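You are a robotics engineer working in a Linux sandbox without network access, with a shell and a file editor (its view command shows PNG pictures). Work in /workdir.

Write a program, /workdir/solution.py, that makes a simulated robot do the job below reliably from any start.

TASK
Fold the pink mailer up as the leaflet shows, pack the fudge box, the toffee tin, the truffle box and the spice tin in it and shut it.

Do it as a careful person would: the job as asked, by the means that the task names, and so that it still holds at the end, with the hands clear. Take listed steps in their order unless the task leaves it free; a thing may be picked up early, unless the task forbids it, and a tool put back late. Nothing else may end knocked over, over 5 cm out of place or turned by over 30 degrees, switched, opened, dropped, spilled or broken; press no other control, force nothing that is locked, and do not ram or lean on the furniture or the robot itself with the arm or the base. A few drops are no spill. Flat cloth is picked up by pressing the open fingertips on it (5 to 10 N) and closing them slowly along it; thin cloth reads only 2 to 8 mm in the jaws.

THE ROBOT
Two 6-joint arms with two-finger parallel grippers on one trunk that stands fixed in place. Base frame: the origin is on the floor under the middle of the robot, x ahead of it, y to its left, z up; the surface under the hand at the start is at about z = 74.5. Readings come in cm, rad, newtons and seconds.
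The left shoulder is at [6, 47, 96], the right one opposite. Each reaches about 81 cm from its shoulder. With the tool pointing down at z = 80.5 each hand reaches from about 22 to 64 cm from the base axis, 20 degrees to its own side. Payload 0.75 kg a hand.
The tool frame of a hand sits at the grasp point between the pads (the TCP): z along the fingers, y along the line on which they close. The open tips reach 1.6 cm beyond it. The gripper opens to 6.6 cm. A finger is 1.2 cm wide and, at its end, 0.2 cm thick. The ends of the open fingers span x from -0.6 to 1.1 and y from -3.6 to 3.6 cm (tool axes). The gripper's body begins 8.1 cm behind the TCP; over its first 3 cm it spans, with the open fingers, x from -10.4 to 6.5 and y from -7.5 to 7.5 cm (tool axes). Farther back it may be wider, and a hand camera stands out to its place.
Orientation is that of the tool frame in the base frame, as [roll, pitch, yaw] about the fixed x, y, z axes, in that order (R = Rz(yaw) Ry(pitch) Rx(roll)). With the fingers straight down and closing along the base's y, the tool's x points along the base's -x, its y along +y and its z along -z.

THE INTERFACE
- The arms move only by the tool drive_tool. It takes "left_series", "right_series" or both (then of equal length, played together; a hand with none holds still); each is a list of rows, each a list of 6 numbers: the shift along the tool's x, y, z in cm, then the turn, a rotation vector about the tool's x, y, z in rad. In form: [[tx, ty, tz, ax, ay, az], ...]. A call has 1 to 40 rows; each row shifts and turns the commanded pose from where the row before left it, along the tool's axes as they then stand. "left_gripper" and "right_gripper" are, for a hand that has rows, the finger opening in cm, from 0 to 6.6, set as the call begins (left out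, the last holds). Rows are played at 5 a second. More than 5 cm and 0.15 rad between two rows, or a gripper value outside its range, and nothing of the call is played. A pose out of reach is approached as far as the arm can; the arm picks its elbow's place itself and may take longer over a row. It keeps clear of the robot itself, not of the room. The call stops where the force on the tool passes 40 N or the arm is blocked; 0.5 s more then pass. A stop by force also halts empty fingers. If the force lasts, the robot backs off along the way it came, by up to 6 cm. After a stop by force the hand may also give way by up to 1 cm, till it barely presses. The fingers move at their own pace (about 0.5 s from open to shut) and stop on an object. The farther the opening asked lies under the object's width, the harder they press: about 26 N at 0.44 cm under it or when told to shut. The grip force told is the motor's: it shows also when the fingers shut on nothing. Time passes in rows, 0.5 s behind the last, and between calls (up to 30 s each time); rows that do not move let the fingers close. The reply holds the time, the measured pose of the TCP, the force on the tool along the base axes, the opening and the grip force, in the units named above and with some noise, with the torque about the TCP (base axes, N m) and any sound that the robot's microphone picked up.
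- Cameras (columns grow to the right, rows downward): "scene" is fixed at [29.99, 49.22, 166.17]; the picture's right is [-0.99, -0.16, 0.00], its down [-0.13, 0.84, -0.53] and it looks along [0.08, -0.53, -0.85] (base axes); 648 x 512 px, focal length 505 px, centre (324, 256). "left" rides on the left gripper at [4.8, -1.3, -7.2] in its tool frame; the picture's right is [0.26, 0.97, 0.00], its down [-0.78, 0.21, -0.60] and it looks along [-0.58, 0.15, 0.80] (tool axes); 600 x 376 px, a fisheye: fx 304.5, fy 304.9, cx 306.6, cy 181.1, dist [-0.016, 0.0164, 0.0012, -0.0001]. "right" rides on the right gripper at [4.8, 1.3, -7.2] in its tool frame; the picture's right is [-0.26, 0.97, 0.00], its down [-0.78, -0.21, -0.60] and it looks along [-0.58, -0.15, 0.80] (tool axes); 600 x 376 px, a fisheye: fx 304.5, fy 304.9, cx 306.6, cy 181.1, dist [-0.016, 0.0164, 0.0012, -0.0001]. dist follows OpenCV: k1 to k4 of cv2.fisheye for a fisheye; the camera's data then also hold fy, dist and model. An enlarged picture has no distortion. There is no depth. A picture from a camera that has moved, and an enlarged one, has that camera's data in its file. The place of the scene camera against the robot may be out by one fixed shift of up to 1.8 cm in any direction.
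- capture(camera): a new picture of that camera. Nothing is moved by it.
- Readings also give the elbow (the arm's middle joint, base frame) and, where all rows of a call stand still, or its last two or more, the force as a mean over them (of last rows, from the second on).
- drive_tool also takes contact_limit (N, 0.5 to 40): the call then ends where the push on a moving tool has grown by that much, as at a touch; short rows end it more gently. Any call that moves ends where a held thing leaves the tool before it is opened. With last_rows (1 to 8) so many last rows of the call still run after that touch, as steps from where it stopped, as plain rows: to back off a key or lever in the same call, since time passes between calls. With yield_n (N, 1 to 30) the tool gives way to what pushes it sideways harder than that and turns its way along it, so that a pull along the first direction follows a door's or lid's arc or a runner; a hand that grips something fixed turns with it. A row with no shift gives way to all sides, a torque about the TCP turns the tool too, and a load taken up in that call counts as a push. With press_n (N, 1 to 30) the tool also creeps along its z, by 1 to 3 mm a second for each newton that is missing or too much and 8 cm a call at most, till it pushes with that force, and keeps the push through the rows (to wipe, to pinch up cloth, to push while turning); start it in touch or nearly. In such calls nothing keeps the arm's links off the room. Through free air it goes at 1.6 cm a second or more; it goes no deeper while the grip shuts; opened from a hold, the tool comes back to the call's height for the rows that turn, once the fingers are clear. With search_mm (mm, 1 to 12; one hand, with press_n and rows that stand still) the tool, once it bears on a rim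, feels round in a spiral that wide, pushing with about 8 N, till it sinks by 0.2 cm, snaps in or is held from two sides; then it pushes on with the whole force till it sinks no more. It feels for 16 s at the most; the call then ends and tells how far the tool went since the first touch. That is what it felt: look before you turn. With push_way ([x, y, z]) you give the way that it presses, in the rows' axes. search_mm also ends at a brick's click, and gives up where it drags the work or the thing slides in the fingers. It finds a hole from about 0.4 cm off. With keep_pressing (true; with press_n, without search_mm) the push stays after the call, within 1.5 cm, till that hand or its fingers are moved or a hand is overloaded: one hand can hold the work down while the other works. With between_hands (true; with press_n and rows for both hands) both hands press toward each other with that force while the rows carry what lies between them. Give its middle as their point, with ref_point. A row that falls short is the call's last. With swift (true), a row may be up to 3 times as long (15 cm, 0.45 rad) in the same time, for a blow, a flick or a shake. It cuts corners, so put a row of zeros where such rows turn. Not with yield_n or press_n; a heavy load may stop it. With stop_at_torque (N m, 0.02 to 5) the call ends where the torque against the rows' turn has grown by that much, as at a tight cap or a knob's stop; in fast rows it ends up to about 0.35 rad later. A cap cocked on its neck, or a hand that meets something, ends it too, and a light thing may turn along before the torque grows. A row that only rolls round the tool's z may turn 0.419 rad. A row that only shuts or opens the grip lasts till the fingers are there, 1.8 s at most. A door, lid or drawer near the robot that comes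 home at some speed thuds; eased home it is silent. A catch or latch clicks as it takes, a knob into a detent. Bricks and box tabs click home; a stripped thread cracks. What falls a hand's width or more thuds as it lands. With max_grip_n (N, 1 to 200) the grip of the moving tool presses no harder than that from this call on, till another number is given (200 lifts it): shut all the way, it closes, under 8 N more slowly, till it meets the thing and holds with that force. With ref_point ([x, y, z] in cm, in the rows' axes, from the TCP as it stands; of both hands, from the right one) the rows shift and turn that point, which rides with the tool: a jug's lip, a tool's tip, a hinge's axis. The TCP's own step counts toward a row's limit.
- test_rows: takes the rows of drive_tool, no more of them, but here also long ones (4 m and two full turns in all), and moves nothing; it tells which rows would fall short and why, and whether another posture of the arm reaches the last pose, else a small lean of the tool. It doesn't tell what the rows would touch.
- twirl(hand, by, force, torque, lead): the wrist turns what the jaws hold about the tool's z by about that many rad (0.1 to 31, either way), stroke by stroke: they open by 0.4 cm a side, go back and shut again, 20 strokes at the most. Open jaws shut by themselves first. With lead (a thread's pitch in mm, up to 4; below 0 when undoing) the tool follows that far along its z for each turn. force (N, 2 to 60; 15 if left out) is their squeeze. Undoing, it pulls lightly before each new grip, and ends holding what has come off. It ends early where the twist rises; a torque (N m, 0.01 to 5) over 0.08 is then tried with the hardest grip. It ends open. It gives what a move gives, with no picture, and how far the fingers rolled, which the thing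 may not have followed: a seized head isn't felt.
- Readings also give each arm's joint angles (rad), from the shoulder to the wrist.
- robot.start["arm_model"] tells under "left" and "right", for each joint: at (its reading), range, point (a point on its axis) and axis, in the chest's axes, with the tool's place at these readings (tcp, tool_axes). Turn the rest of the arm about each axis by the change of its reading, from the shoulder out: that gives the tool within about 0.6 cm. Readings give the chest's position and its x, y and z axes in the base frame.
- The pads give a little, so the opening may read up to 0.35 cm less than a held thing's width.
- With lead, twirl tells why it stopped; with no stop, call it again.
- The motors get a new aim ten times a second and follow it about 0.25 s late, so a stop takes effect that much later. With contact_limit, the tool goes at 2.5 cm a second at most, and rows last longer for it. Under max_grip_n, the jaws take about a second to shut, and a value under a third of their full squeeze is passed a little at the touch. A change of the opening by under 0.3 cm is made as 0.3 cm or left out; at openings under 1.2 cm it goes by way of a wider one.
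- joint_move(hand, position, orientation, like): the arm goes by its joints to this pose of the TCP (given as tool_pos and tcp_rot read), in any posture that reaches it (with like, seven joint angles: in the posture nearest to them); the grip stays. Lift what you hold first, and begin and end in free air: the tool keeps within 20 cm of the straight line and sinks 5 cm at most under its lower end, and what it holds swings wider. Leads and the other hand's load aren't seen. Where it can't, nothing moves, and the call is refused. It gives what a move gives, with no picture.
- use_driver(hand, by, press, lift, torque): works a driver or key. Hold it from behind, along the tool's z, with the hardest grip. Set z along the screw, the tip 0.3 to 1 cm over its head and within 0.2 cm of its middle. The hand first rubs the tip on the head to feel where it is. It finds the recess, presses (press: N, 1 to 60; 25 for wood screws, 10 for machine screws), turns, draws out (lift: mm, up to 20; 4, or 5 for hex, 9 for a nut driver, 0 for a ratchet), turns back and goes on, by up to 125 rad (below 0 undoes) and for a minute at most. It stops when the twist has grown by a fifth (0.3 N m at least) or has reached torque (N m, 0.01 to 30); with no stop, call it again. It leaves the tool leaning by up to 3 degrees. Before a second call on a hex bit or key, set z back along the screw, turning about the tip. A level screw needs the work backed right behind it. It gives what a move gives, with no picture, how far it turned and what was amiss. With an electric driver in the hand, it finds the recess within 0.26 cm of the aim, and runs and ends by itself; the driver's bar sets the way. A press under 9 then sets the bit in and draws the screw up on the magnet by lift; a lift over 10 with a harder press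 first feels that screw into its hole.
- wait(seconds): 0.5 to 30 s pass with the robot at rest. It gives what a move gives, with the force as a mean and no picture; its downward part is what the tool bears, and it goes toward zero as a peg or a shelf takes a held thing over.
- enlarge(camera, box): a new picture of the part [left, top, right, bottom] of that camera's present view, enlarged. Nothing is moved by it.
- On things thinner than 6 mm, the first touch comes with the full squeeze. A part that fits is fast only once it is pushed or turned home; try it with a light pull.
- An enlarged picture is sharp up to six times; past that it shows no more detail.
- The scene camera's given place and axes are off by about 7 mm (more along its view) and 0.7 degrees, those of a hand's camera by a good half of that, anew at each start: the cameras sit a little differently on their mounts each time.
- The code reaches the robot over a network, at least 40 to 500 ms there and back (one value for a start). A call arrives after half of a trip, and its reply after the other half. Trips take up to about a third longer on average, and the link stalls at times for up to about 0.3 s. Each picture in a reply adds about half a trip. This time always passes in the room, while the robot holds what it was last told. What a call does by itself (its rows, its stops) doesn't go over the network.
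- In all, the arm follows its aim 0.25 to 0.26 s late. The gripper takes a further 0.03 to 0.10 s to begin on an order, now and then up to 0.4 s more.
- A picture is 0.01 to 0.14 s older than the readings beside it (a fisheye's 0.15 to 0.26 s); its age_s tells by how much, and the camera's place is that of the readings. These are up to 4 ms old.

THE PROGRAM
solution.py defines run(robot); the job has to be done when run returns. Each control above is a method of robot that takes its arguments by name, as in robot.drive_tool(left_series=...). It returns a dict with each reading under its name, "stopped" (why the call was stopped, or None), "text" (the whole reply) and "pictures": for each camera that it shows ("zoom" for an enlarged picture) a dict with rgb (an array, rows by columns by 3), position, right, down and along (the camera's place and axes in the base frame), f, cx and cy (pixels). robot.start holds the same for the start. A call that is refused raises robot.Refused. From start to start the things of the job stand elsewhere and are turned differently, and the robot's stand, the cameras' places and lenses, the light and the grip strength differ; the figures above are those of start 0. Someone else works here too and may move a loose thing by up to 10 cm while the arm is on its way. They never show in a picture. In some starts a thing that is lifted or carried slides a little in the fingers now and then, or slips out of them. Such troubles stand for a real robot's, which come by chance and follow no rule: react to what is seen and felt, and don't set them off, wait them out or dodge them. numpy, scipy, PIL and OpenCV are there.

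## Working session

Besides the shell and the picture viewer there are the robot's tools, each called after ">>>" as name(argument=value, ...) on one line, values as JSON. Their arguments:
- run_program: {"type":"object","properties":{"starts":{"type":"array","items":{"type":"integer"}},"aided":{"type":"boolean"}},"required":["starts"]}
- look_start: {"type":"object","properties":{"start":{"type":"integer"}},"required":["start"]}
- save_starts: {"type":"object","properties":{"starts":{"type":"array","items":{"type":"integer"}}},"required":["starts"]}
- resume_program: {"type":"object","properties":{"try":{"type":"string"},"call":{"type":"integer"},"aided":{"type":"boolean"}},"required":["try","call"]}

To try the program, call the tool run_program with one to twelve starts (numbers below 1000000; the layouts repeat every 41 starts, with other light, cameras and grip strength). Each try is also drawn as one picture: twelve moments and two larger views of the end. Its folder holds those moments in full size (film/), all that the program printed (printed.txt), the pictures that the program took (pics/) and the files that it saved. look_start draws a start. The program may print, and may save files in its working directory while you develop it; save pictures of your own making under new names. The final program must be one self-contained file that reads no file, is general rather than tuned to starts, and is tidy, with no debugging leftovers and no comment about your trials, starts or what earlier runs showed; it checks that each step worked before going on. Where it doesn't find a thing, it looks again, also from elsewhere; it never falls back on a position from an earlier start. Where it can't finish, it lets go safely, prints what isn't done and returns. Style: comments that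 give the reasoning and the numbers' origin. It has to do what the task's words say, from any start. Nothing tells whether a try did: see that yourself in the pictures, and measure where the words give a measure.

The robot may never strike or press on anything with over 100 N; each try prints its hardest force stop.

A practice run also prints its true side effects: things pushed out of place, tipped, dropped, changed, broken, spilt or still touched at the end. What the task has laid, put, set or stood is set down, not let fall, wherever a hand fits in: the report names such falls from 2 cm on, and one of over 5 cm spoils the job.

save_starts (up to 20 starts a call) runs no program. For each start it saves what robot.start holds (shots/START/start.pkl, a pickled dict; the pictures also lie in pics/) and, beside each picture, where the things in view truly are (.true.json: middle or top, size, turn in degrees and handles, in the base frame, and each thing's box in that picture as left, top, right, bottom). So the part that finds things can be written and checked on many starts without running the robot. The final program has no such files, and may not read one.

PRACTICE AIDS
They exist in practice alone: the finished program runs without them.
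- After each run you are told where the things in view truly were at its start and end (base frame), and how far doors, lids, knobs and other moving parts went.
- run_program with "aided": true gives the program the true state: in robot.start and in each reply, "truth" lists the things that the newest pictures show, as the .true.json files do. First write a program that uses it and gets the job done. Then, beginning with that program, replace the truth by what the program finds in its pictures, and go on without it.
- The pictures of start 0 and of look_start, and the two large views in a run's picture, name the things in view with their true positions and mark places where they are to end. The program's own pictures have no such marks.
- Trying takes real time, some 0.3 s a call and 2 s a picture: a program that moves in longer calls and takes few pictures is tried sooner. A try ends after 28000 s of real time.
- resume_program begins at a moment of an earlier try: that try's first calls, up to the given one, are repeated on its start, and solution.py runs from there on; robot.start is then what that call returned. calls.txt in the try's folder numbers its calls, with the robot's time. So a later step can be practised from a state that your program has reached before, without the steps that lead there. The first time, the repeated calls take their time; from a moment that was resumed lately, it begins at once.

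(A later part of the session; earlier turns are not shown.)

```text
truly, parts that move: pink mailer right back ear turns from 90 (shut) to 0 (open) degrees: 0 at the start, 0 to 90 on the way, 89.5 at the end; pink mailer right lid wing turns from 90 (shut) to 0 (open) degrees: 0 at the start, 0 to 107 on the way, 88.9 at the end; pink mailer left back ear turns from 90 (shut) to 0 (open) degrees: 0 at the start, 0 to 90 on the way, 89.5 at the end; pink mailer right inner wall turns from 90 (shut) to 0 (open) degrees: 0 at the start, -0.2 to 109.3 on the way, 88.6 at the end; pink mailer left outer wall turns from 90 (shut) to 0 (open) degrees: -0 at the start, -0 to 90.4 on the way, 89.5 at the end; pink mailer right wall top turns from 90 (shut) to 0 (open) degrees: 0 at the start, -0.2 to 99.4 on the way, 90.7 at the end; pink mailer left wall top turns from 90 (shut) to 0 (open) degrees: 0 at the start, -0.2 to 97.8 on the way, 91.2 at the end; pink mailer right outer wall turns from 90 (shut) to 0 (open) degrees: -0 at the start, -3 to 90.4 on the way, 89.5 at the end
Trying again: an arm fell short
Trying again: an arm fell short
Trying again: an arm fell short
Trying again: an arm fell short
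Trying again: an arm fell short
Trying again: an arm fell short
Trying again: an arm fell short

start 33: the program ran to its end; ended at 284 s after 144 calls; force stops 0; side effects: none; picture: runs/156_start33/film.png
truly, at the start (base frame, cm): pink mailer middle [22.8, 7.5, 74.6], turned -100.0 degrees; fudge box middle [41.2, 46.7, 76.3], turned -131.0 degrees; pink mailer inside top [23.2, 7.4, 74.8], turned -100.0 degrees; toffee tin middle [47.5, 40.3, 76.3], turned -142.0 degrees; truffle box middle [33.2, -31.5, 76.3], turned -83.0 degrees; spice tin middle [42.2, -31.1, 76.3], turned -94.0 degrees; pink mailer right lid wing middle [37.9, -5.6, 74.6], turned to 0.0 degrees (shut 90.0, open 0.0); pink mailer right back ear middle [29.2, -5.3, 74.6], turned to 0.0 degrees (shut 90.0, open 0.0); pink mailer right wall top middle [20.2, -7.8, 74.6], turned to 0.0 degrees (shut 90.0, open 0.0); pink mailer right outer wall middle [20.7, -4.6, 74.6], turned to -0.0 degrees (shut 90.0, open 0.0); pink mailer right inner wall middle [19.6, -10.9, 74.6], turned to 0.0 degrees (shut 90.0, open 0.0); pink mailer lid middle [39.5, 4.6, 74.6], turned to -0.0 degrees (shut 90.0, open 0.0); pink mailer left back ear middle [33.1, 17.4, 74.6], turned to 0.0 degrees (shut 90.0, open 0.0); pink mailer back wall middle [31.3, 6.0, 74.6], turned to -0.0 degrees (shut 90.0, open 0.0); pink mailer left lid wing middle [41.4, 14.7, 74.6], turned to 0.0 degrees (shut 90.0, open 0.0); pink mailer left wall top middle [25.5, 22.8, 74.6], turned to 0.0 degrees (shut 90.0, open 0.0)
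truly, at the end (base frame, cm): pink mailer middle [20.7, 9.0, 74.6], turned -96.0 degrees; fudge box middle [41.2, 46.7, 76.3], turned -131.0 degrees; pink mailer inside top [21.1, 8.9, 74.8], turned -96.0 degrees; toffee tin middle [47.5, 40.3, 76.3], turned -142.0 degrees; truffle box middle [33.2, -31.5, 76.3], turned -83.0 degrees; pink mailer left lid wing middle [37.5, 17.6, 79.8], turned to -4.7 degrees (shut 90.0, open 0.0); pink mailer right inner wall middle [18.8, -9.6, 74.7], turned to 0.2 degrees (shut 90.0, open 0.0); pink mailer left back ear middle [30.0, 19.5, 76.0], turned to 0.3 degrees (shut 90.0, open 0.0); pink mailer right back ear middle [27.5, -3.3, 76.1], turned to 3.1 degrees (shut 90.0, open 0.0); pink mailer right wall top middle [19.1, -6.4, 74.7], turned to 0.2 degrees (shut 90.0, open 0.0); pink mailer right lid wing middle [35.3, -2.9, 80.0], turned to 0.0 degrees (shut 90.0, open 0.0); pink mailer right outer wall middle [19.5, -3.2, 74.7], turned to 0.1 degrees (shut 90.0, open 0.0); pink mailer left inner wall middle [22.7, 27.5, 74.7], turned to 0.1 degrees (shut 90.0, open 0.0); pink mailer left wall top middle [22.4, 24.4, 74.7], turned to 0.1 degrees (shut 90.0, open 0.0); pink mailer left outer wall middle [22.0, 21.1, 74.7], turned to 0.0 degrees (shut 90.0, open 0.0); pink mailer lid middle [36.3, 7.3, 80.0], turned to -0.2 degrees (shut 90.0, open 0.0)
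truly, parts that move: pink mailer right lid wing turns from 90 (shut) to 0 (open) degrees: 0 at the start, 0 to 0 on the way, 0 at the end; pink mailer right back ear turns from 90 (shut) to 0 (open) degrees: 0 at the start, 0 to 55 on the way, 3.1 at the end; pink mailer right wall top turns from 90 (shut) to 0 (open) degrees: 0 at the start, 0 to 0.3 on the way, 0.2 at the end; pink mailer right outer wall turns from 90 (shut) to 0 (open) degrees: -0 at the start, -0 to 7.7 on the way, 0.1 at the end; pink mailer right inner wall turns from 90 (shut) to 0 (open) degrees: 0 at the start, 0 to 0.3 on the way, 0.2 at the end; pink mailer lid turns from 90 (shut) to 0 (open) degrees: -0 at the start, -0.2 to -0 on the way, -0.2 at the end; pink mailer left back ear turns from 90 (shut) to 0 (open) degrees: 0 at the start, 0 to 0.3 on the way, 0.3 at the end; pink mailer back wall turns from 90 (shut) to 0 (open) degrees: -0 at the start, -0 to 28.1 on the way, 28.1 at the end
Trying again: an arm fell short
Trying again: stopped in row 6 (right hand): the arm was blocked (arm near the robot's body); the commanded pose is now the measured one
Trying again: stopped in row 6 (right hand): the arm was blocked (arm near the robot's body); the commanded pose is now the measured one
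Trying again: stopped in row 6 (right hand): the arm was blocked (arm near the robot's body); the commanded pose is now the measured one
Trying again: stopped in row 6 (right hand): the arm was blocked (arm near the robot's body); the commanded pose is now the measured one
Trying again: stopped in row 5 (right hand): the arm was blocked (arm near the robot's body); the commanded pose is now the measured one
Trying again: stopped in row 6 (right hand): the arm was blocked (arm near the robot's body); the commanded pose is now the measured one
Trying again: stopped in row 6 (right hand): the arm was blocked (arm near the robot's body); the commanded pose is now the measured one
Trying again: stopped in row 6 (right hand): the arm was blocked (arm near the robot's body); the commanded pose is now the measured one
Trying again: stopped in row 8 (right hand): the arm was blocked (hand on the robot's body); the commanded pose is now the measured one
Stopped: the back wall does not stay up. Not done: raise back wall, settle, raise front wall, fold ears, raise sides, lock sides, pack, shut

start 34: the program ran to its end; ended at 961 s after 407 calls; force stops 2, the hardest at 46 N; side effects: none; picture: runs/156_start34/film.png
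truly, at the start (base frame, cm): pink mailer middle [28.9, 0.8, 74.6], turned -107.0 degrees; fudge box middle [39.4, 39.1, 76.3], turned -16.0 degrees; pink mailer inside top [29.3, 0.7, 74.8], turned -107.0 degrees; toffee tin middle [42.6, 47.6, 76.3], turned -27.0 degrees; truffle box middle [36.2, -42.3, 76.3], turned -48.0 degrees; spice tin middle [43.3, -36.7, 76.3], turned -59.0 degrees; pink mailer left outer wall middle [32.6, 12.5, 74.6], turned to -0.0 degrees (shut 90.0, open 0.0); pink mailer left wall top middle [33.5, 15.6, 74.6], turned to 0.0 degrees (shut 90.0, open 0.0); pink mailer left inner wall middle [34.5, 18.6, 74.6], turned to 0.0 degrees (shut 90.0, open 0.0); pink mailer left back ear middle [40.4, 9.3, 74.6], turned to 0.0 degrees (shut 90.0, open 0.0); pink mailer left front ear middle [24.3, 14.2, 74.6], turned to -0.0 degrees (shut 90.0, open 0.0); pink mailer right back ear middle [33.6, -12.7, 74.6], turned to 0.0 degrees (shut 90.0, open 0.0); pink mailer back wall middle [37.1, -1.8, 74.6], turned to -0.0 degrees (shut 90.0, open 0.0); pink mailer front wall middle [20.8, 3.3, 74.6], turned to 0.0 degrees (shut 90.0, open 0.0); pink mailer right outer wall middle [25.3, -10.9, 74.6], turned to -0.0 degrees (shut 90.0, open 0.0); pink mailer left lid wing middle [48.3, 5.6, 74.6], turned to 0.0 degrees (shut 90.0, open 0.0)
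truly, at the end (base frame, cm): pink mailer middle [36.2, 0.8, 74.6], turned -85.0 degrees; pink mailer front wall middle [30.5, 0.3, 77.5], turned to 89.5 degrees (shut 90.0, open 0.0); pink mailer left front ear middle [32.2, 9.5, 77.4], turned to 89.5 degrees (shut 90.0, open 0.0); pink mailer right wall top middle [37.0, -8.1, 80.5], turned to 90.4 degrees (shut 90.0, open 0.0); pink mailer tuck flap middle [30.8, 0.3, 77.4], turned to 88.1 degrees (shut 90.0, open 0.0); pink mailer left wall top middle [35.4, 9.8, 80.5], turned to 82.8 degrees (shut 90.0, open 0.0); pink mailer lid middle [36.2, 0.8, 80.2], turned to 91.5 degrees (shut 90.0, open 0.0); pink mailer left lid wing middle [35.5, 9.0, 78.1], turned to 88.9 degrees (shut 90.0, open 0.0); pink mailer right lid wing middle [37.0, -7.4, 78.1], turned to 88.9 degrees (shut 90.0, open 0.0); pink mailer left inner wall middle [35.4, 9.4, 77.7], turned to 96.5 degrees (shut 90.0, open 0.0); pink mailer left outer wall middle [35.3, 10.2, 77.6], turned to 89.6 degrees (shut 90.0, open 0.0); pink mailer right inner wall middle [37.0, -7.8, 77.6], turned to 88.9 degrees (shut 90.0, open 0.0); pink mailer right outer wall middle [37.0, -8.5, 77.6], turned to 89.5 degrees (shut 90.0, open 0.0); pink mailer back wall middle [41.8, 1.3, 77.6], turned to 90.9 degrees (shut 90.0, open 0.0); second sweets board middle [39.7, -39.5, 74.9], turned -52.0 degrees; mailer leaflet middle [71.9, 5.7, 87.8], turned -80.0 degrees
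truly, parts that move: pink mailer left outer wall turns from 90 (shut) to 0 (open) degrees: -0 at the start, -0 to 90.3 on the way, 89.6 at the end; pink mailer left wall top turns from 90 (shut) to 0 (open) degrees: 0 at the start, -0.7 to 92 on the way, 82.8 at the end; pink mailer left inner wall turns from 90 (shut) to 0 (open) degrees: 0 at the start, -0.6 to 110.1 on the way, 96.5 at the end; pink mailer left back ear turns from 90 (shut) to 0 (open) degrees: 0 at the start, 0 to 93.7 on the way, 89.5 at the end; pink mailer left front ear turns from 90 (shut) to 0 (open) degrees: -0 at the start, -0 to 89.8 on the way, 89.5 at the end; pink mailer right back ear turns from 90 (shut) to 0 (open) degrees: 0 at the start, 0 to 90 on the way, 89.5 at the end; pink mailer back wall turns from 90 (shut) to 0 (open) degrees: -0 at the start, -0 to 91.3 on the way, 90.9 at the end; pink mailer front wall turns from 90 (shut) to 0 (open) degrees: 0 at the start, 0 to 90.2 on the way, 89.5 at the end
Trying again: an arm fell short
Trying again: stopped in row 7 (right hand): the force on the tool passed its limit at 46 N (the readings are from after the stop); the commanded pose is now the measured one
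Trying again: stopped in row 1 (right hand): the force on the tool passed its limit at 40 N (the readings are from after the stop); the commanded pose is now the measured one

start 35: the program ran to its end; ended at 1130 s after 424 calls; force stops 0; side effects: none; picture: runs/156_start35/film.png
truly, at the start (base frame, cm): pink mailer middle [22.8, -8.7, 74.6], turned -85.0 degrees; fudge box middle [42.5, 25.1, 76.3], turned -44.0 degrees; pink mailer inside top [23.2, -8.6, 74.8], turned -85.0 degrees; toffee tin middle [49.3, 31.1, 76.3], turned -55.0 degrees; truffle box middle [37.6, -38.8, 76.3], turned 155.0 degrees; spice tin middle [33.1, -46.6, 76.3], turned 144.0 degrees; pink mailer left back ear middle [30.1, 3.5, 74.6], turned to 0.0 degrees (shut 90.0, open 0.0); pink mailer left lid wing middle [38.8, 3.2, 74.6], turned to 0.0 degrees (shut 90.0, open 0.0); pink mailer left wall top middle [21.4, 6.7, 74.6], turned to 0.0 degrees (shut 90.0, open 0.0); pink mailer left inner wall middle [21.1, 9.9, 74.6], turned to 0.0 degrees (shut 90.0, open 0.0); pink mailer left outer wall middle [21.7, 3.5, 74.6], turned to -0.0 degrees (shut 90.0, open 0.0); pink mailer lid middle [39.7, -7.1, 74.6], turned to -0.0 degrees (shut 90.0, open 0.0); pink mailer back wall middle [31.3, -7.9, 74.6], turned to -0.0 degrees (shut 90.0, open 0.0); pink mailer right back ear middle [32.2, -19.3, 74.6], turned to 0.0 degrees (shut 90.0, open 0.0); pink mailer right lid wing middle [40.7, -17.4, 74.6], turned to 0.0 degrees (shut 90.0, open 0.0); pink mailer tuck flap middle [47.6, -6.4, 74.6], turned to -0.0 degrees (shut 90.0, open 0.0)
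truly, at the end (base frame, cm): pink mailer middle [35.9, -0.7, 74.6], turned -80.0 degrees; pink mailer right front ear middle [34.3, -10.2, 77.5], turned to 89.5 degrees (shut 90.0, open 0.0); pink mailer right wall top middle [37.4, -9.6, 80.5], turned to 90.0 degrees (shut 90.0, open 0.0); pink mailer right lid wing middle [37.3, -8.8, 78.1], turned to 88.9 degrees (shut 90.0, open 0.0); pink mailer right outer wall middle [37.5, -9.9, 77.6], turned to 89.5 degrees (shut 90.0, open 0.0); pink mailer right inner wall middle [37.3, -9.2, 77.6], turned to 89.3 degrees (shut 90.0, open 0.0); pink mailer front wall middle [30.3, -1.7, 77.5], turned to 89.2 degrees (shut 90.0, open 0.0); pink mailer tuck flap middle [30.6, -1.6, 77.4], turned to 88.3 degrees (shut 90.0, open 0.0); pink mailer left wall top middle [34.3, 8.2, 80.5], turned to 89.2 degrees (shut 90.0, open 0.0); pink mailer lid middle [35.9, -0.7, 80.2], turned to 91.3 degrees (shut 90.0, open 0.0); pink mailer left lid wing middle [34.5, 7.4, 78.1], turned to 88.9 degrees (shut 90.0, open 0.0); pink mailer left inner wall middle [34.4, 7.8, 77.6], turned to 90.1 degrees (shut 90.0, open 0.0); pink mailer left outer wall middle [34.3, 8.5, 77.6], turned to 89.5 degrees (shut 90.0, open 0.0); pink mailer back wall middle [41.4, 0.2, 77.6], turned to 91.1 degrees (shut 90.0, open 0.0); second sweets board middle [35.3, -42.7, 74.9], turned 151.0 degrees; first sweets board middle [45.9, 28.1, 74.9], turned -48.0 degrees
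truly, parts that move: pink mailer left back ear turns from 90 (shut) to 0 (open) degrees: 0 at the start, 0 to 90 on the way, 89.5 at the end; pink mailer left lid wing turns from 90 (shut) to 0 (open) degrees: 0 at the start, 0 to 107.9 on the way, 88.9 at the end; pink mailer left wall top turns from 90 (shut) to 0 (open) degrees: 0 at the start, -0.8 to 95.7 on the way, 89.2 at the end; pink mailer left inner wall turns from 90 (shut) to 0 (open) degrees: 0 at the start, -0.8 to 109.9 on the way, 90.1 at the end; pink mailer left outer wall turns from 90 (shut) to 0 (open) degrees: -0 at the start, -0 to 90.4 on the way, 89.5 at the end; pink mailer lid turns from 90 (shut) to 0 (open) degrees: -0 at the start, -4 to 91.3 on the way, 91.3 at the end; pink mailer back wall turns from 90 (shut) to 0 (open) degrees: -0 at the start, -0 to 91.3 on the way, 91.1 at the end; pink mailer right back ear turns from 90 (shut) to 0 (open) degrees: 0 at the start, 0 to 90.1 on the way, 89.5 at the end
Trying again: the card is not between the fingers

start 36: the program ran to its end; ended at 937 s after 388 calls; force stops 0; side effects: none; picture: runs/156_start36/film.png
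truly, at the start (base frame, cm): pink mailer middle [28.3, -4.7, 74.6], turned -98.0 degrees; fudge box middle [44.5, 38.1, 76.3], turned -65.0 degrees; pink mailer inside top [28.7, -4.8, 74.8], turned -98.0 degrees; toffee tin middle [52.9, 41.3, 76.3], turned -76.0 degrees; truffle box middle [48.8, -37.5, 76.3], turned -121.0 degrees; spice tin middle [56.1, -42.7, 76.3], turned -132.0 degrees; pink mailer left wall top middle [30.5, 10.6, 74.6], turned to 0.0 degrees (shut 90.0, open 0.0); pink mailer left outer wall middle [30.1, 7.4, 74.6], turned to -0.0 degrees (shut 90.0, open 0.0); pink mailer left inner wall middle [31.0, 13.7, 74.6], turned to 0.0 degrees (shut 90.0, open 0.0); pink mailer left back ear middle [38.3, 5.4, 74.6], turned to 0.0 degrees (shut 90.0, open 0.0); pink mailer right back ear middle [35.1, -17.3, 74.6], turned to 0.0 degrees (shut 90.0, open 0.0); pink mailer right lid wing middle [43.8, -17.4, 74.6], turned to 0.0 degrees (shut 90.0, open 0.0); pink mailer right wall top middle [26.2, -20.1, 74.6], turned to 0.0 degrees (shut 90.0, open 0.0); pink mailer left front ear middle [21.6, 7.8, 74.6], turned to -0.0 degrees (shut 90.0, open 0.0); pink mailer right outer wall middle [26.6, -16.9, 74.6], turned to -0.0 degrees (shut 90.0, open 0.0); pink mailer right inner wall middle [25.7, -23.2, 74.6], turned to 0.0 degrees (shut 90.0, open 0.0)
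truly, at the end (base frame, cm): pink mailer right wall top middle [36.3, -8.4, 80.5], turned to 89.9 degrees (shut 90.0, open 0.0); pink mailer left wall top middle [33.6, 9.5, 80.5], turned to 89.7 degrees (shut 90.0, open 0.0); pink mailer lid middle [35.0, 0.6, 80.2], turned to 91.2 degrees (shut 90.0, open 0.0); pink mailer right lid wing middle [36.2, -7.6, 78.1], turned to 88.9 degrees (shut 90.0, open 0.0); pink mailer right inner wall middle [36.3, -8.0, 77.6], turned to 89.4 degrees (shut 90.0, open 0.0); pink mailer left lid wing middle [33.8, 8.7, 78.1], turned to 88.9 degrees (shut 90.0, open 0.0); pink mailer right outer wall middle [36.4, -8.7, 77.6], turned to 89.5 degrees (shut 90.0, open 0.0); pink mailer left inner wall middle [33.7, 9.1, 77.6], turned to 89.6 degrees (shut 90.0, open 0.0); pink mailer left outer wall middle [33.6, 9.8, 77.6], turned to 89.5 degrees (shut 90.0, open 0.0); pink mailer front wall middle [29.3, -0.3, 77.5], turned to 89.2 degrees (shut 90.0, open 0.0); pink mailer tuck flap middle [29.6, -0.2, 77.4], turned to 88.4 degrees (shut 90.0, open 0.0); pink mailer back wall middle [40.5, 1.4, 77.6], turned to 91.2 degrees (shut 90.0, open 0.0); first sweets board middle [48.7, 39.7, 74.9], turned -69.0 degrees; mailer leaflet middle [74.5, -5.5, 87.8], turned -85.0 degrees; second sweets board middle [52.6, -40.3, 74.9], turned -125.0 degrees
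truly, parts that move: pink mailer left wall top turns from 90 (shut) to 0 (open) degrees: 0 at the start, -0.7 to 91.3 on the way, 89.7 at the end; pink mailer left outer wall turns from 90 (shut) to 0 (open) degrees: -0 at the start, -0 to 90.2 on the way, 89.5 at the end; pink mailer left inner wall turns from 90 (shut) to 0 (open) degrees: 0 at the start, -0.6 to 109.2 on the way, 89.6 at the end; pink mailer left back ear turns from 90 (shut) to 0 (open) degrees: 0 at the start, 0 to 89.7 on the way, 89.5 at the end; pink mailer right back ear turns from 90 (shut) to 0 (open) degrees: 0 at the start, 0 to 90 on the way, 89.5 at the end; pink mailer right lid wing turns from 90 (shut) to 0 (open) degrees: 0 at the start, 0 to 106.4 on the way, 88.9 at the end; pink mailer right wall top turns from 90 (shut) to 0 (open) degrees: 0 at the start, -0.6 to 99.2 on the way, 89.9 at the end; pink mailer left front ear turns from 90 (shut) to 0 (open) degrees: -0 at the start, -0 to 92.5 on the way, 89.5 at the end
Trying again: the spice tin is not in the hand

start 37: the program ran to its end; ended at 935 s after 407 calls; force stops 0; side effects: none; picture: runs/156_start37/film.png
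truly, at the start (base frame, cm): pink mailer middle [31.4, 4.4, 74.6], turned -96.0 degrees; fudge box middle [47.4, 47.0, 76.3], turned -66.0 degrees; pink mailer inside top [31.8, 4.4, 74.8], turned -96.0 degrees; toffee tin middle [55.8, 50.1, 76.3], turned -77.0 degrees; truffle box middle [45.6, -26.3, 76.3], turned 115.0 degrees; spice tin middle [37.2, -29.6, 76.3], turned 104.0 degrees; pink mailer right back ear middle [38.7, -7.9, 74.6], turned to 0.0 degrees (shut 90.0, open 0.0); pink mailer right outer wall middle [30.2, -7.8, 74.6], turned to -0.0 degrees (shut 90.0, open 0.0); pink mailer right wall top middle [29.9, -11.0, 74.6], turned to 0.0 degrees (shut 90.0, open 0.0); pink mailer back wall middle [40.0, 3.5, 74.6], turned to -0.0 degrees (shut 90.0, open 0.0); pink mailer right inner wall middle [29.6, -14.2, 74.6], turned to 0.0 degrees (shut 90.0, open 0.0); pink mailer right lid wing middle [47.4, -7.6, 74.6], turned to 0.0 degrees (shut 90.0, open 0.0); pink mailer right front ear middle [21.9, -6.2, 74.6], turned to -0.0 degrees (shut 90.0, open 0.0); pink mailer lid middle [48.3, 2.7, 74.6], turned to -0.0 degrees (shut 90.0, open 0.0); pink mailer front wall middle [23.0, 5.2, 74.6], turned to 0.0 degrees (shut 90.0, open 0.0); pink mailer left inner wall middle [33.3, 23.0, 74.6], turned to 0.0 degrees (shut 90.0, open 0.0)
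truly, at the end (base frame, cm): pink mailer right wall top middle [35.6, -7.8, 80.5], turned to 89.7 degrees (shut 90.0, open 0.0); pink mailer left wall top middle [33.4, 10.1, 80.5], turned to 89.5 degrees (shut 90.0, open 0.0); pink mailer right lid wing middle [35.5, -7.1, 78.1], turned to 88.9 degrees (shut 90.0, open 0.0); pink mailer left lid wing middle [33.6, 9.3, 78.1], turned to 88.9 degrees (shut 90.0, open 0.0); pink mailer right inner wall middle [35.5, -7.5, 77.6], turned to 89.6 degrees (shut 90.0, open 0.0); pink mailer lid middle [34.5, 1.1, 80.2], turned to 91.3 degrees (shut 90.0, open 0.0); pink mailer right outer wall middle [35.6, -8.2, 77.6], turned to 89.5 degrees (shut 90.0, open 0.0); pink mailer left inner wall middle [33.5, 9.7, 77.6], turned to 89.8 degrees (shut 90.0, open 0.0); pink mailer left outer wall middle [33.4, 10.4, 77.6], turned to 89.5 degrees (shut 90.0, open 0.0); pink mailer back wall middle [40.1, 1.8, 77.6], turned to 91.1 degrees (shut 90.0, open 0.0); pink mailer front wall middle [28.9, 0.4, 77.5], turned to 89.2 degrees (shut 90.0, open 0.0); pink mailer tuck flap middle [29.2, 0.5, 77.4], turned to 88.3 degrees (shut 90.0, open 0.0); second sweets board middle [41.4, -28.0, 74.9], turned 111.0 degrees; mailer leaflet middle [70.9, 12.2, 87.8], turned -85.0 degrees; first sweets board middle [51.6, 48.6, 74.9], turned -70.0 degrees
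truly, parts that move: pink mailer right back ear turns from 90 (shut) to 0 (open) degrees: 0 at the start, 0 to 89.9 on the way, 89.5 at the end; pink mailer right outer wall turns from 90 (shut) to 0 (open) degrees: -0 at the start, -0 to 90.4 on the way, 89.5 at the end; pink mailer right wall top turns from 90 (shut) to 0 (open) degrees: 0 at the start, -0.5 to 98.8 on the way, 89.7 at the end; pink mailer back wall turns from 90 (shut) to 0 (open) degrees: -0 at the start, -0 to 91.3 on the way, 91.1 at the end; pink mailer right inner wall turns from 90 (shut) to 0 (open) degrees: 0 at the start, -0.3 to 109.7 on the way, 89.6 at the end; pink mailer right lid wing turns from 90 (shut) to 0 (open) degrees: 0 at the start, 0 to 104.1 on the way, 88.9 at the end; pink mailer right front ear turns from 90 (shut) to 0 (open) degrees: -0 at the start, -0 to 89.9 on the way, 89.5 at the end; pink mailer lid turns from 90 (shut) to 0 (open) degrees: -0 at the start, -2.5 to 91.3 on the way, 91.3 at the end

start 38: the program ran to its end; ended at 1044 s after 430 calls; force stops 1, the hardest at 48 N; side effects: none; picture: runs/156_start38/film.png
truly, at the start (base frame, cm): pink mailer middle [33.2, 6.7, 74.6], turned -106.0 degrees; fudge box middle [41.9, 39.4, 76.3], turned -26.0 degrees; pink mailer inside top [33.6, 6.6, 74.8], turned -106.0 degrees; toffee tin middle [46.3, 47.3, 76.3], turned -37.0 degrees; truffle box middle [54.5, -28.2, 76.3], turned 167.0 degrees; spice tin middle [51.9, -36.8, 76.3], turned 156.0 degrees; pink mailer right back ear middle [38.1, -6.6, 74.6], turned to 0.0 degrees (shut 90.0, open 0.0); pink mailer right outer wall middle [29.8, -5.0, 74.6], turned to -0.0 degrees (shut 90.0, open 0.0); pink mailer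 right wall top middle [28.9, -8.2, 74.6], turned to 0.0 degrees (shut 90.0, open 0.0); pink mailer right inner wall middle [28.1, -11.2, 74.6], turned to 0.0 degrees (shut 90.0, open 0.0); pink mailer right lid wing middle [46.7, -7.9, 74.6], turned to 0.0 degrees (shut 90.0, open 0.0); pink mailer back wall middle [41.5, 4.4, 74.6], turned to -0.0 degrees (shut 90.0, open 0.0); pink mailer right front ear middle [22.0, -2.0, 74.6], turned to -0.0 degrees (shut 90.0, open 0.0); pink mailer lid middle [49.5, 2.0, 74.6], turned to -0.0 degrees (shut 90.0, open 0.0); pink mailer front wall middle [25.0, 9.1, 74.6], turned to 0.0 degrees (shut 90.0, open 0.0); pink mailer left outer wall middle [36.6, 18.5, 74.6], turned to -0.0 degrees (shut 90.0, open 0.0)
truly, at the end (base frame, cm): pink mailer middle [33.5, -0.5, 74.6], turned 91.0 degrees; fudge box middle [41.9, 39.4, 76.3], turned -26.0 degrees; pink mailer inside top [33.1, -0.5, 74.8], turned 91.0 degrees; toffee tin middle [46.3, 47.3, 76.3], turned -37.0 degrees; truffle box middle [54.5, -28.2, 76.3], turned 167.0 degrees; spice tin middle [51.9, -36.8, 76.3], turned 156.0 degrees; pink mailer right inner wall middle [33.1, 16.6, 79.8], turned to 0.8 degrees (shut 90.0, open 0.0); pink mailer left lid wing middle [21.2, -11.1, 83.7], turned to 1.1 degrees (shut 90.0, open 0.0); pink mailer right wall top middle [33.2, 14.0, 78.0], turned to 0.6 degrees (shut 90.0, open 0.0); pink mailer right front ear middle [38.2, 9.1, 78.3], turned to 77.2 degrees (shut 90.0, open 0.0); pink mailer right outer wall middle [33.2, 11.3, 76.2], turned to 32.7 degrees (shut 90.0, open 0.0); pink mailer right back ear middle [27.9, 8.9, 78.3], turned to 78.4 degrees (shut 90.0, open 0.0); pink mailer left back ear middle [28.3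, -10.0, 78.3], turned to 81.9 degrees (shut 90.0, open 0.0); pink mailer right lid wing middle [20.8, 9.5, 83.7], turned to 1.5 degrees (shut 90.0, open 0.0); pink mailer left inner wall middle [33.9, -18.8, 76.2], turned to -21.4 degrees (shut 90.0, open 0.0); pink mailer left wall top middle [33.8, -15.7, 76.6], turned to -8.8 degrees (shut 90.0, open 0.0)
truly, parts that move: pink mailer right back ear turns from 90 (shut) to 0 (open) degrees: 0 at the start, 0 to 87.7 on the way, 78.4 at the end; pink mailer right outer wall turns from 90 (shut) to 0 (open) degrees: -0 at the start, -6 to 44.6 on the way, 32.7 at the end; pink mailer right wall top turns from 90 (shut) to 0 (open) degrees: 0 at the start, -0.3 to 4 on the way, 0.6 at the end; pink mailer right inner wall turns from 90 (shut) to 0 (open) degrees: 0 at the start, -0.1 to 3.7 on the way, 0.8 at the end; pink mailer right lid wing turns from 90 (shut) to 0 (open) degrees: 0 at the start, 0 to 2 on the way, 1.5 at the end; pink mailer back wall turns from 90 (shut) to 0 (open) degrees: -0 at the start, -0.1 to 92.4 on the way, 52.3 at the end; pink mailer right front ear turns from 90 (shut) to 0 (open) degrees: -0 at the start, -0 to 83.5 on the way, 77.2 at the end; pink mailer lid turns from 90 (shut) to 0 (open) degrees: -0 at the start, -0.7 to 2.2 on the way, 0.9 at the end
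Trying again: stopped in row 4 (right hand): the force on the tool passed its limit at 48 N (the readings are from after the stop); the commanded pose is now the measured one
Stopped: a side wall does not lock. Not done: lock sides, pack, shut

start 39: the program ran to its end; ended at 1078 s after 381 calls; force stops 0; side effects: none; picture: runs/156_start39/film.png
truly, at the start (base frame, cm): pink mailer middle [30.2, -13.5, 74.6], turned -89.0 degrees; fudge box middle [27.8, 32.7, 76.3], turned -144.0 degrees; pink mailer inside top [30.6, -13.5, 74.8], turned -89.0 degrees; toffee tin middle [32.6, 25.0, 76.3], turned -155.0 degrees; truffle box middle [39.8, -42.3, 76.3], turned -109.0 degrees; spice tin middle [48.1, -45.7, 76.3], turned -120.0 degrees; pink mailer left inner wall middle [29.8, 5.1, 74.6], turned to 0.0 degrees (shut 90.0, open 0.0); pink mailer left wall top middle [29.8, 2.0, 74.6], turned to 0.0 degrees (shut 90.0, open 0.0); pink mailer left back ear middle [38.3, -1.9, 74.6], turned to 0.0 degrees (shut 90.0, open 0.0); pink mailer left outer wall middle [29.9, -1.3, 74.6], turned to -0.0 degrees (shut 90.0, open 0.0); pink mailer left lid wing middle [47.0, -2.8, 74.6], turned to 0.0 degrees (shut 90.0, open 0.0); pink mailer left front ear middle [21.5, -2.2, 74.6], turned to -0.0 degrees (shut 90.0, open 0.0); pink mailer back wall middle [38.7, -13.3, 74.6], turned to -0.0 degrees (shut 90.0, open 0.0); pink mailer lid middle [47.1, -13.2, 74.6], turned to -0.0 degrees (shut 90.0, open 0.0); pink mailer right outer wall middle [30.4, -25.8, 74.6], turned to -0.0 degrees (shut 90.0, open 0.0); pink mailer right back ear middle [38.8, -24.8, 74.6], turned to 0.0 degrees (shut 90.0, open 0.0)
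truly, at the end (base frame, cm): pink mailer middle [36.4, -0.1, 74.6], turned -86.0 degrees; pink mailer right wall top middle [37.0, -9.1, 80.4], turned to 93.6 degrees (shut 90.0, open 0.0); pink mailer left wall top middle [35.7, 8.9, 80.5], turned to 89.5 degrees (shut 90.0, open 0.0); pink mailer front wall middle [30.7, -0.5, 77.5], turned to 89.3 degrees (shut 90.0, open 0.0); pink mailer lid middle [36.4, -0.1, 80.2], turned to 91.5 degrees (shut 90.0, open 0.0); pink mailer tuck flap middle [31.0, -0.5, 77.4], turned to 88.0 degrees (shut 90.0, open 0.0); pink mailer right lid wing middle [37.0, -8.3, 78.1], turned to 88.9 degrees (shut 90.0, open 0.0); pink mailer right inner wall middle [37.0, -8.7, 77.6], turned to 85.7 degrees (shut 90.0, open 0.0); pink mailer right outer wall middle [37.1, -9.4, 77.6], turned to 89.5 degrees (shut 90.0, open 0.0); pink mailer left lid wing middle [35.8, 8.1, 78.1], turned to 88.9 degrees (shut 90.0, open 0.0); pink mailer back wall middle [42.0, 0.3, 77.6], turned to 90.9 degrees (shut 90.0, open 0.0); pink mailer left inner wall middle [35.7, 8.5, 77.6], turned to 89.8 degrees (shut 90.0, open 0.0); pink mailer left outer wall middle [35.7, 9.2, 77.6], turned to 89.5 degrees (shut 90.0, open 0.0); first sweets board middle [30.2, 28.9, 74.9], turned -148.0 degrees; mailer leaflet middle [72.9, -13.1, 87.8], turned -93.0 degrees; second sweets board middle [44.0, -44.0, 74.9], turned -113.0 degrees
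truly, parts that move: pink mailer left inner wall turns from 90 (shut) to 0 (open) degrees: 0 at the start, -0.9 to 108.3 on the way, 89.8 at the end; pink mailer left wall top turns from 90 (shut) to 0 (open) degrees: 0 at the start, -0.9 to 95.3 on the way, 89.5 at the end; pink mailer left back ear turns from 90 (shut) to 0 (open) degrees: 0 at the start, 0 to 90 on the way, 89.5 at the end; pink mailer left outer wall turns from 90 (shut) to 0 (open) degrees: -0 at the start, -0 to 90.4 on the way, 89.5 at the end; pink mailer left lid wing turns from 90 (shut) to 0 (open) degrees: 0 at the start, 0 to 106.7 on the way, 88.9 at the end; pink mailer left front ear turns from 90 (shut) to 0 (open) degrees: -0 at the start, -0 to 90.2 on the way, 89.5 at the end; pink mailer back wall turns from 90 (shut) to 0 (open) degrees: -0 at the start, -0 to 91.3 on the way, 90.9 at the end; pink mailer lid turns from 90 (shut) to 0 (open) degrees: -0 at the start, -5 to 91.5 on the way, 91.5 at the end
Trying again: stopped in row 5 (right hand): the held thing left the tool; the commanded pose is now the measured one
```

```bash
cd /workdir; cmp final.py solution.py && echo same; ls runs/156_start33; cat runs/156_start33/calls.txt | sed -n 30,144p | cut -c1-150
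```

```text
same
calls.txt
film
film.png
pics
printed.txt
solution.py
30 78.0 s drive_tool
31 79.6 s drive_tool
32 81.4 s drive_tool
33 83.7 s drive_tool
34 85.2 s drive_tool
35 88.3 s drive_tool
36 89.7 s drive_tool
37 91.6 s drive_tool
38 93.2 s drive_tool
39 95.1 s drive_tool
40 97.3 s drive_tool
41 98.6 s drive_tool
42 101.0 s drive_tool
43 102.5 s drive_tool
44 104.1 s drive_tool
45 110.9 s drive_tool
46 111.3 s capture
47 111.8 s capture
48 118.7 s drive_tool
49 120.9 s drive_tool
50 122.0 s drive_tool
51 124.8 s drive_tool
52 126.3 s drive_tool
53 134.5 s drive_tool
54 135.8 s drive_tool
55 137.6 s drive_tool
56 139.1 s drive_tool
57 144.0 s drive_tool
58 144.3 s capture
59 144.8 s capture
60 149.6 s drive_tool
61 150.9 s drive_tool
62 152.7 s drive_tool
63 153.9 s drive_tool
64 155.8 s drive_tool
65 159.0 s drive_tool
66 160.1 s joint_move
67 161.2 s joint_move
68 161.5 s capture
69 162.0 s capture
70 164.5 s drive_tool
71 166.8 s drive_tool
72 168.6 s drive_tool
73 169.9 s drive_tool
74 171.7 s drive_tool
75 174.8 s drive_tool
76 175.2 s capture
77 175.7 s capture
78 178.3 s drive_tool
79 180.2 s drive_tool
80 182.0 s drive_tool
81 183.3 s drive_tool
82 185.1 s drive_tool
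83 187.4 s drive_tool
84 187.7 s capture
85 188.3 s capture
86 190.7 s drive_tool
87 193.0 s drive_tool
88 194.8 s drive_tool
89 196.1 s drive_tool
90 198.0 s drive_tool
91 200.8 s drive_tool
92 201.2 s capture
93 201.7 s capture
94 204.3 s drive_tool
95 206.6 s drive_tool
96 208.4 s drive_tool
97 209.7 s drive_tool
98 211.5 s drive_tool
99 213.8 s drive_tool
100 214.1 s capture
101 214.7 s capture
102 217.0 s drive_tool
103 219.1 s drive_tool
104 220.9 s drive_tool
105 222.2 s drive_tool
106 224.0 s drive_tool
107 226.7 s drive_tool
108 227.0 s capture
109 227.6 s capture
110 230.1 s drive_tool
111 232.0 s drive_tool
112 233.8 s drive_tool
113 235.1 s drive_tool
114 236.9 s drive_tool
115 239.2 s drive_tool
116 239.5 s capture
117 240.1 s capture
118 242.6 s drive_tool
119 244.7 s drive_tool
120 246.5 s drive_tool
121 247.8 s drive_tool
122 249.6 s drive_tool
123 252.5 s drive_tool
124 252.8 s capture
125 253.4 s capture
126 256.0 s drive_tool
127 258.1 s drive_tool
128 259.9 s drive_tool
129 261.2 s drive_tool
130 263.0 s drive_tool
131 265.3 s drive_tool
132 265.6 s capture
133 266.2 s capture
134 269.2 s drive_tool
135 271.3 s drive_tool
136 273.1 s drive_tool
137 274.2 s drive_tool
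138 276.7 s drive_tool
139 277.0 s capture
140 277.6 s capture
141 279.1 s drive_tool
142 281.1 s drive_tool
143 282.4 s drive_tool
144 284.2 s drive_tool
```

View /workdir/runs/156_start33/film.png

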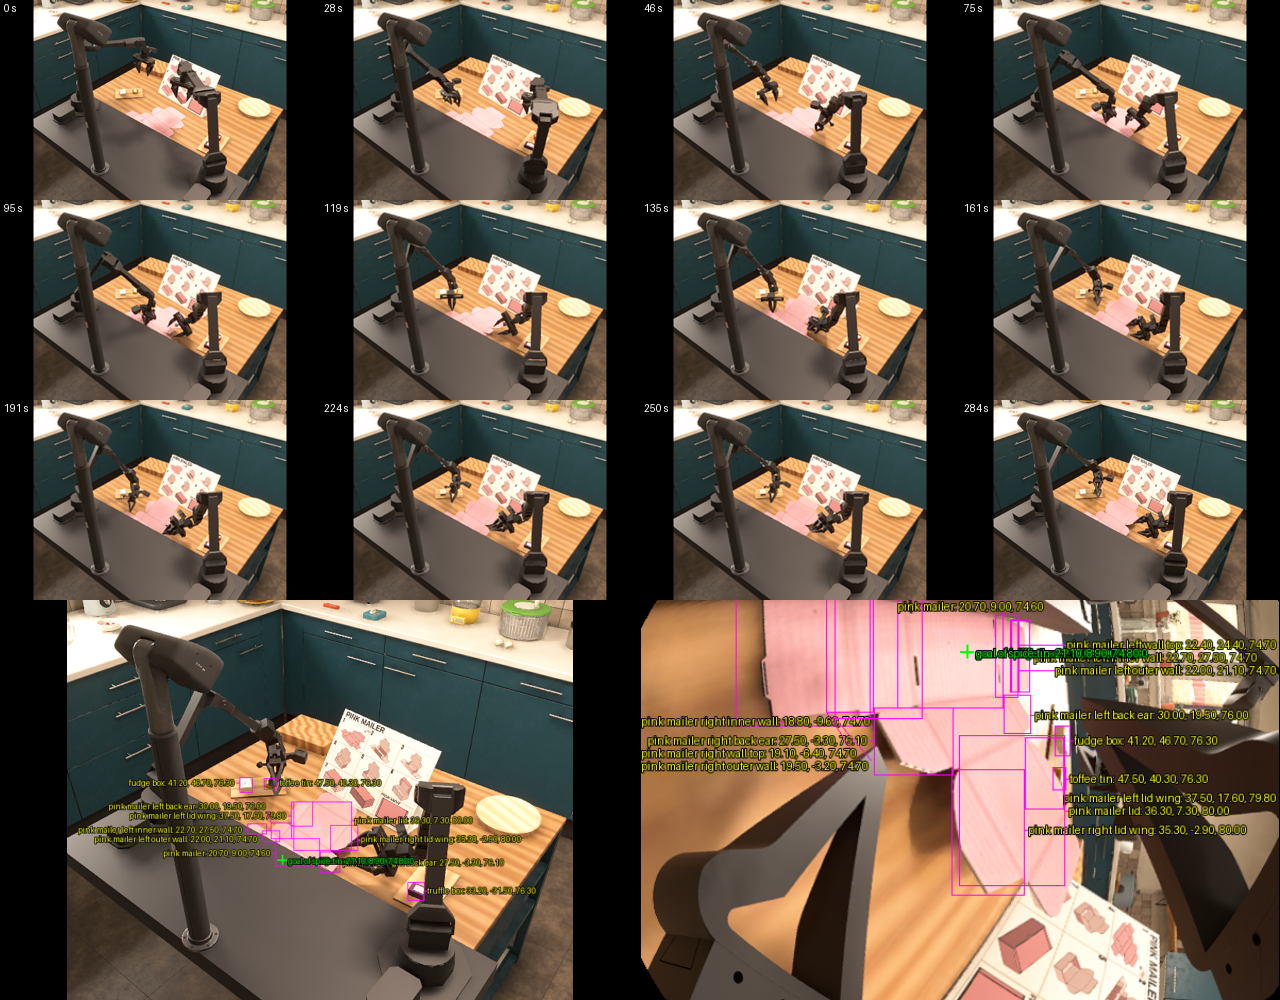

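View /workdir/runs/156_start38/film.png

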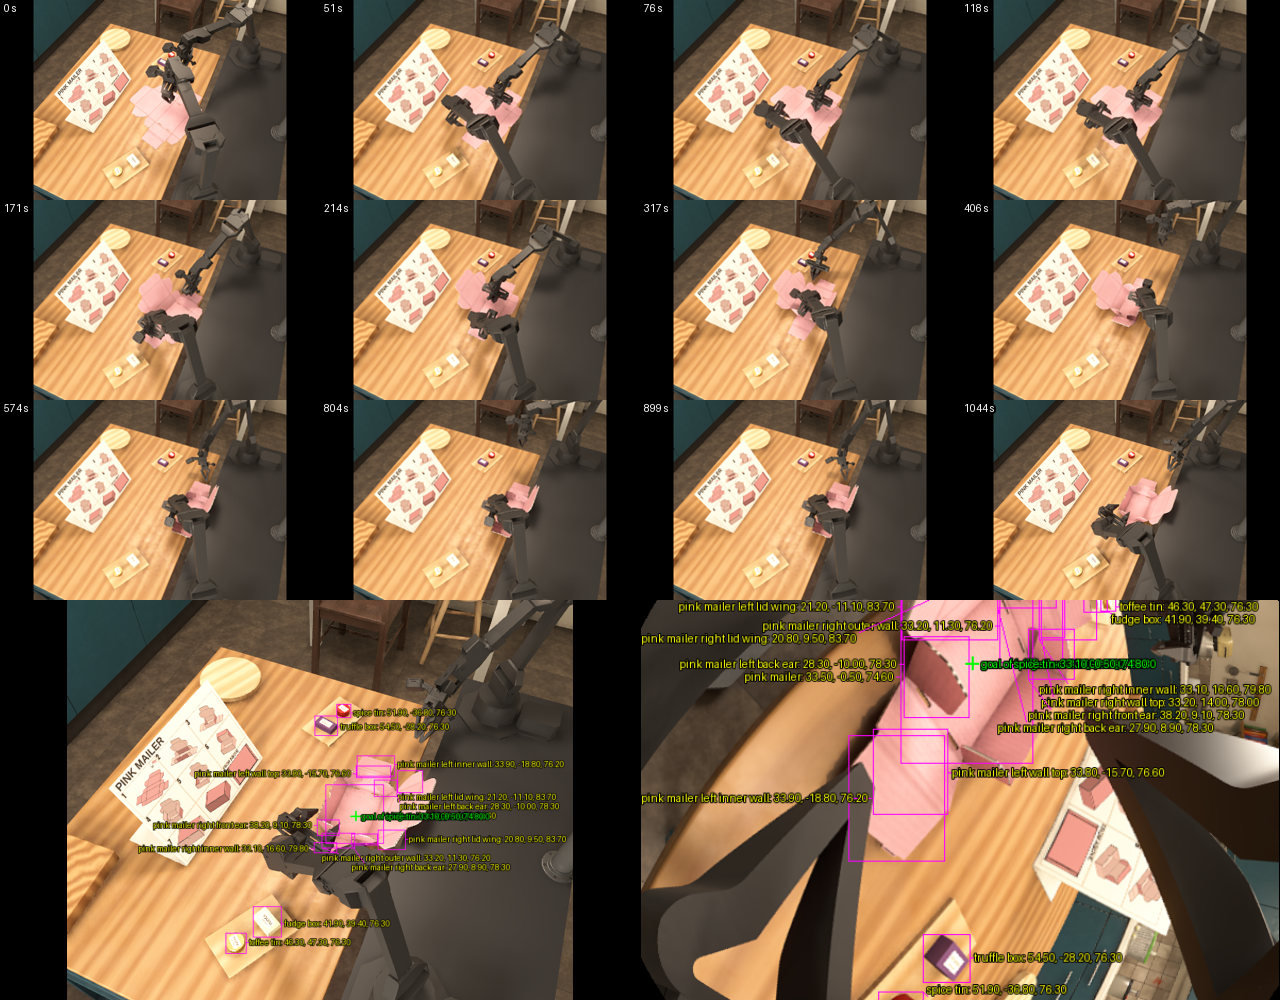

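```bash
cd /workdir; cat > /tmp/w/pk2.py <<'EOF'
import glob,cv2,numpy as np
ims=[]
for s in (30,31,32,34,35,36,37,39):
    d=f'/workdir/runs/156_start{s}'
    P=sorted(glob.glob(d+'/pics/*_left.png')+glob.glob(d+'/pics/*_right.png')); N=[int(p.split('/')[-1].split('_')[0]) for p in P]
    single=[i for i in range(len(P)) if N[i]+1 not in N and N[i]-1 not in N]
    for p in P[single[-1]+1:single[-1]+3]:
        a=cv2.imread(p)[:300,70:530]; a=cv2.resize(np.uint8(255*(a/255.)**0.75),None,fx=.8,fy=.8,interpolation=cv2.INTER_AREA); cv2.putText(a,str(s),(3,16),0,.6,(0,255,0),2); ims.append(a)
while len(ims)%4: ims.append(0*ims[0])
cv2.imwrite('/workdir/pics/b.png',np.vstack([np.hstack(ims[k:k+4]) for k in range(0,len(ims),4)]))
EOF
tools/py /tmp/w/pk2.py; cmp solution.py runs/156_start30/solution.py && echo "solution.py is the version tried"
```

```text
solution.py is the version tried
```

View /workdir/pics/b.png

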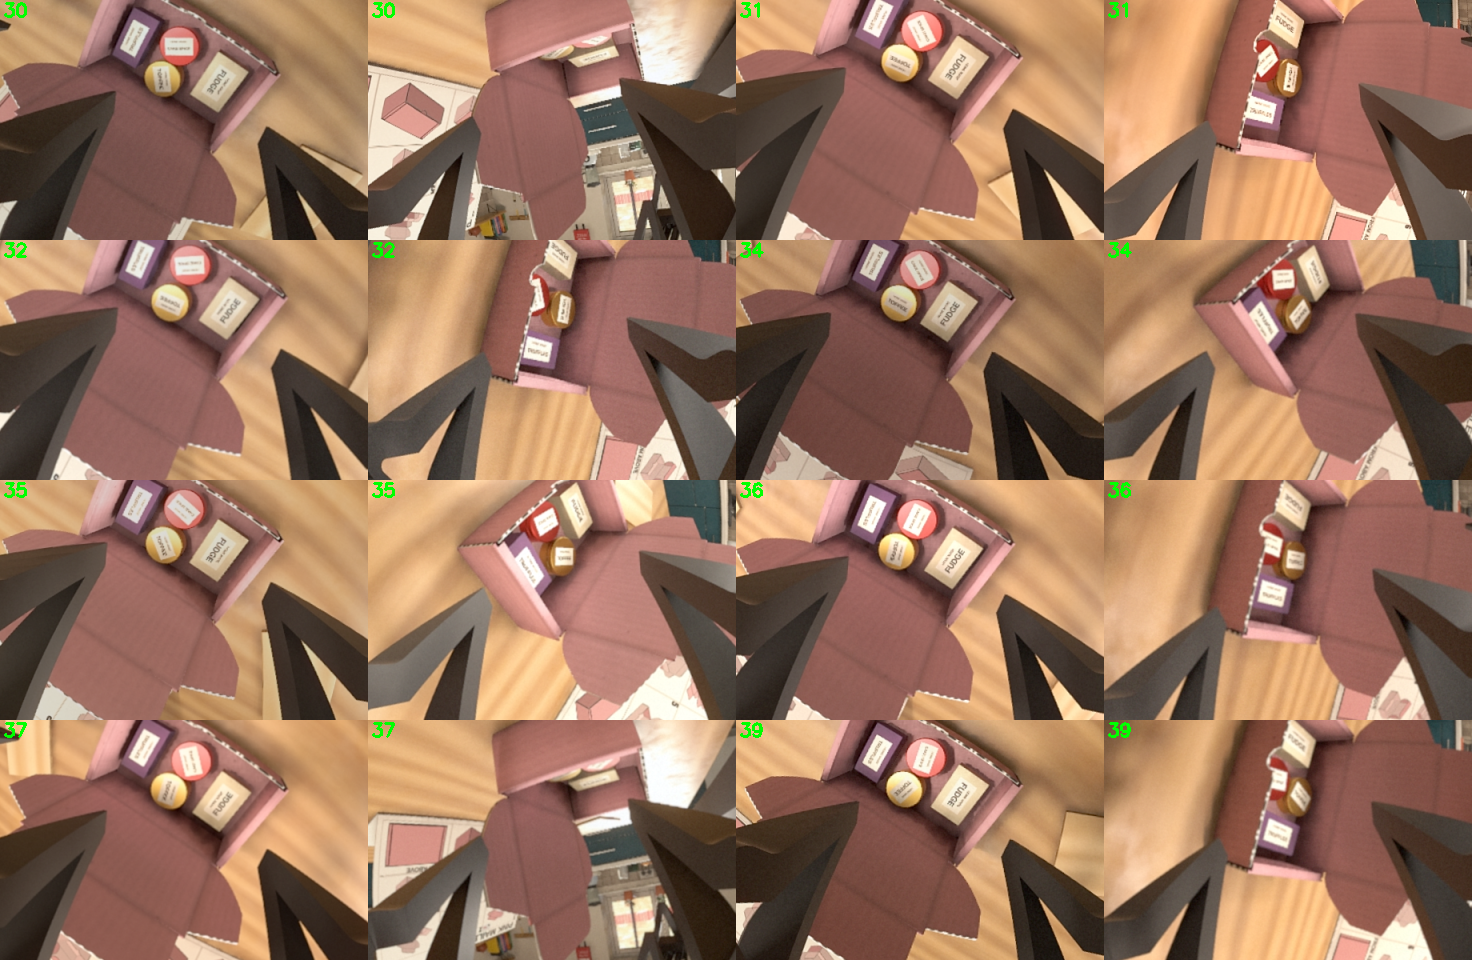

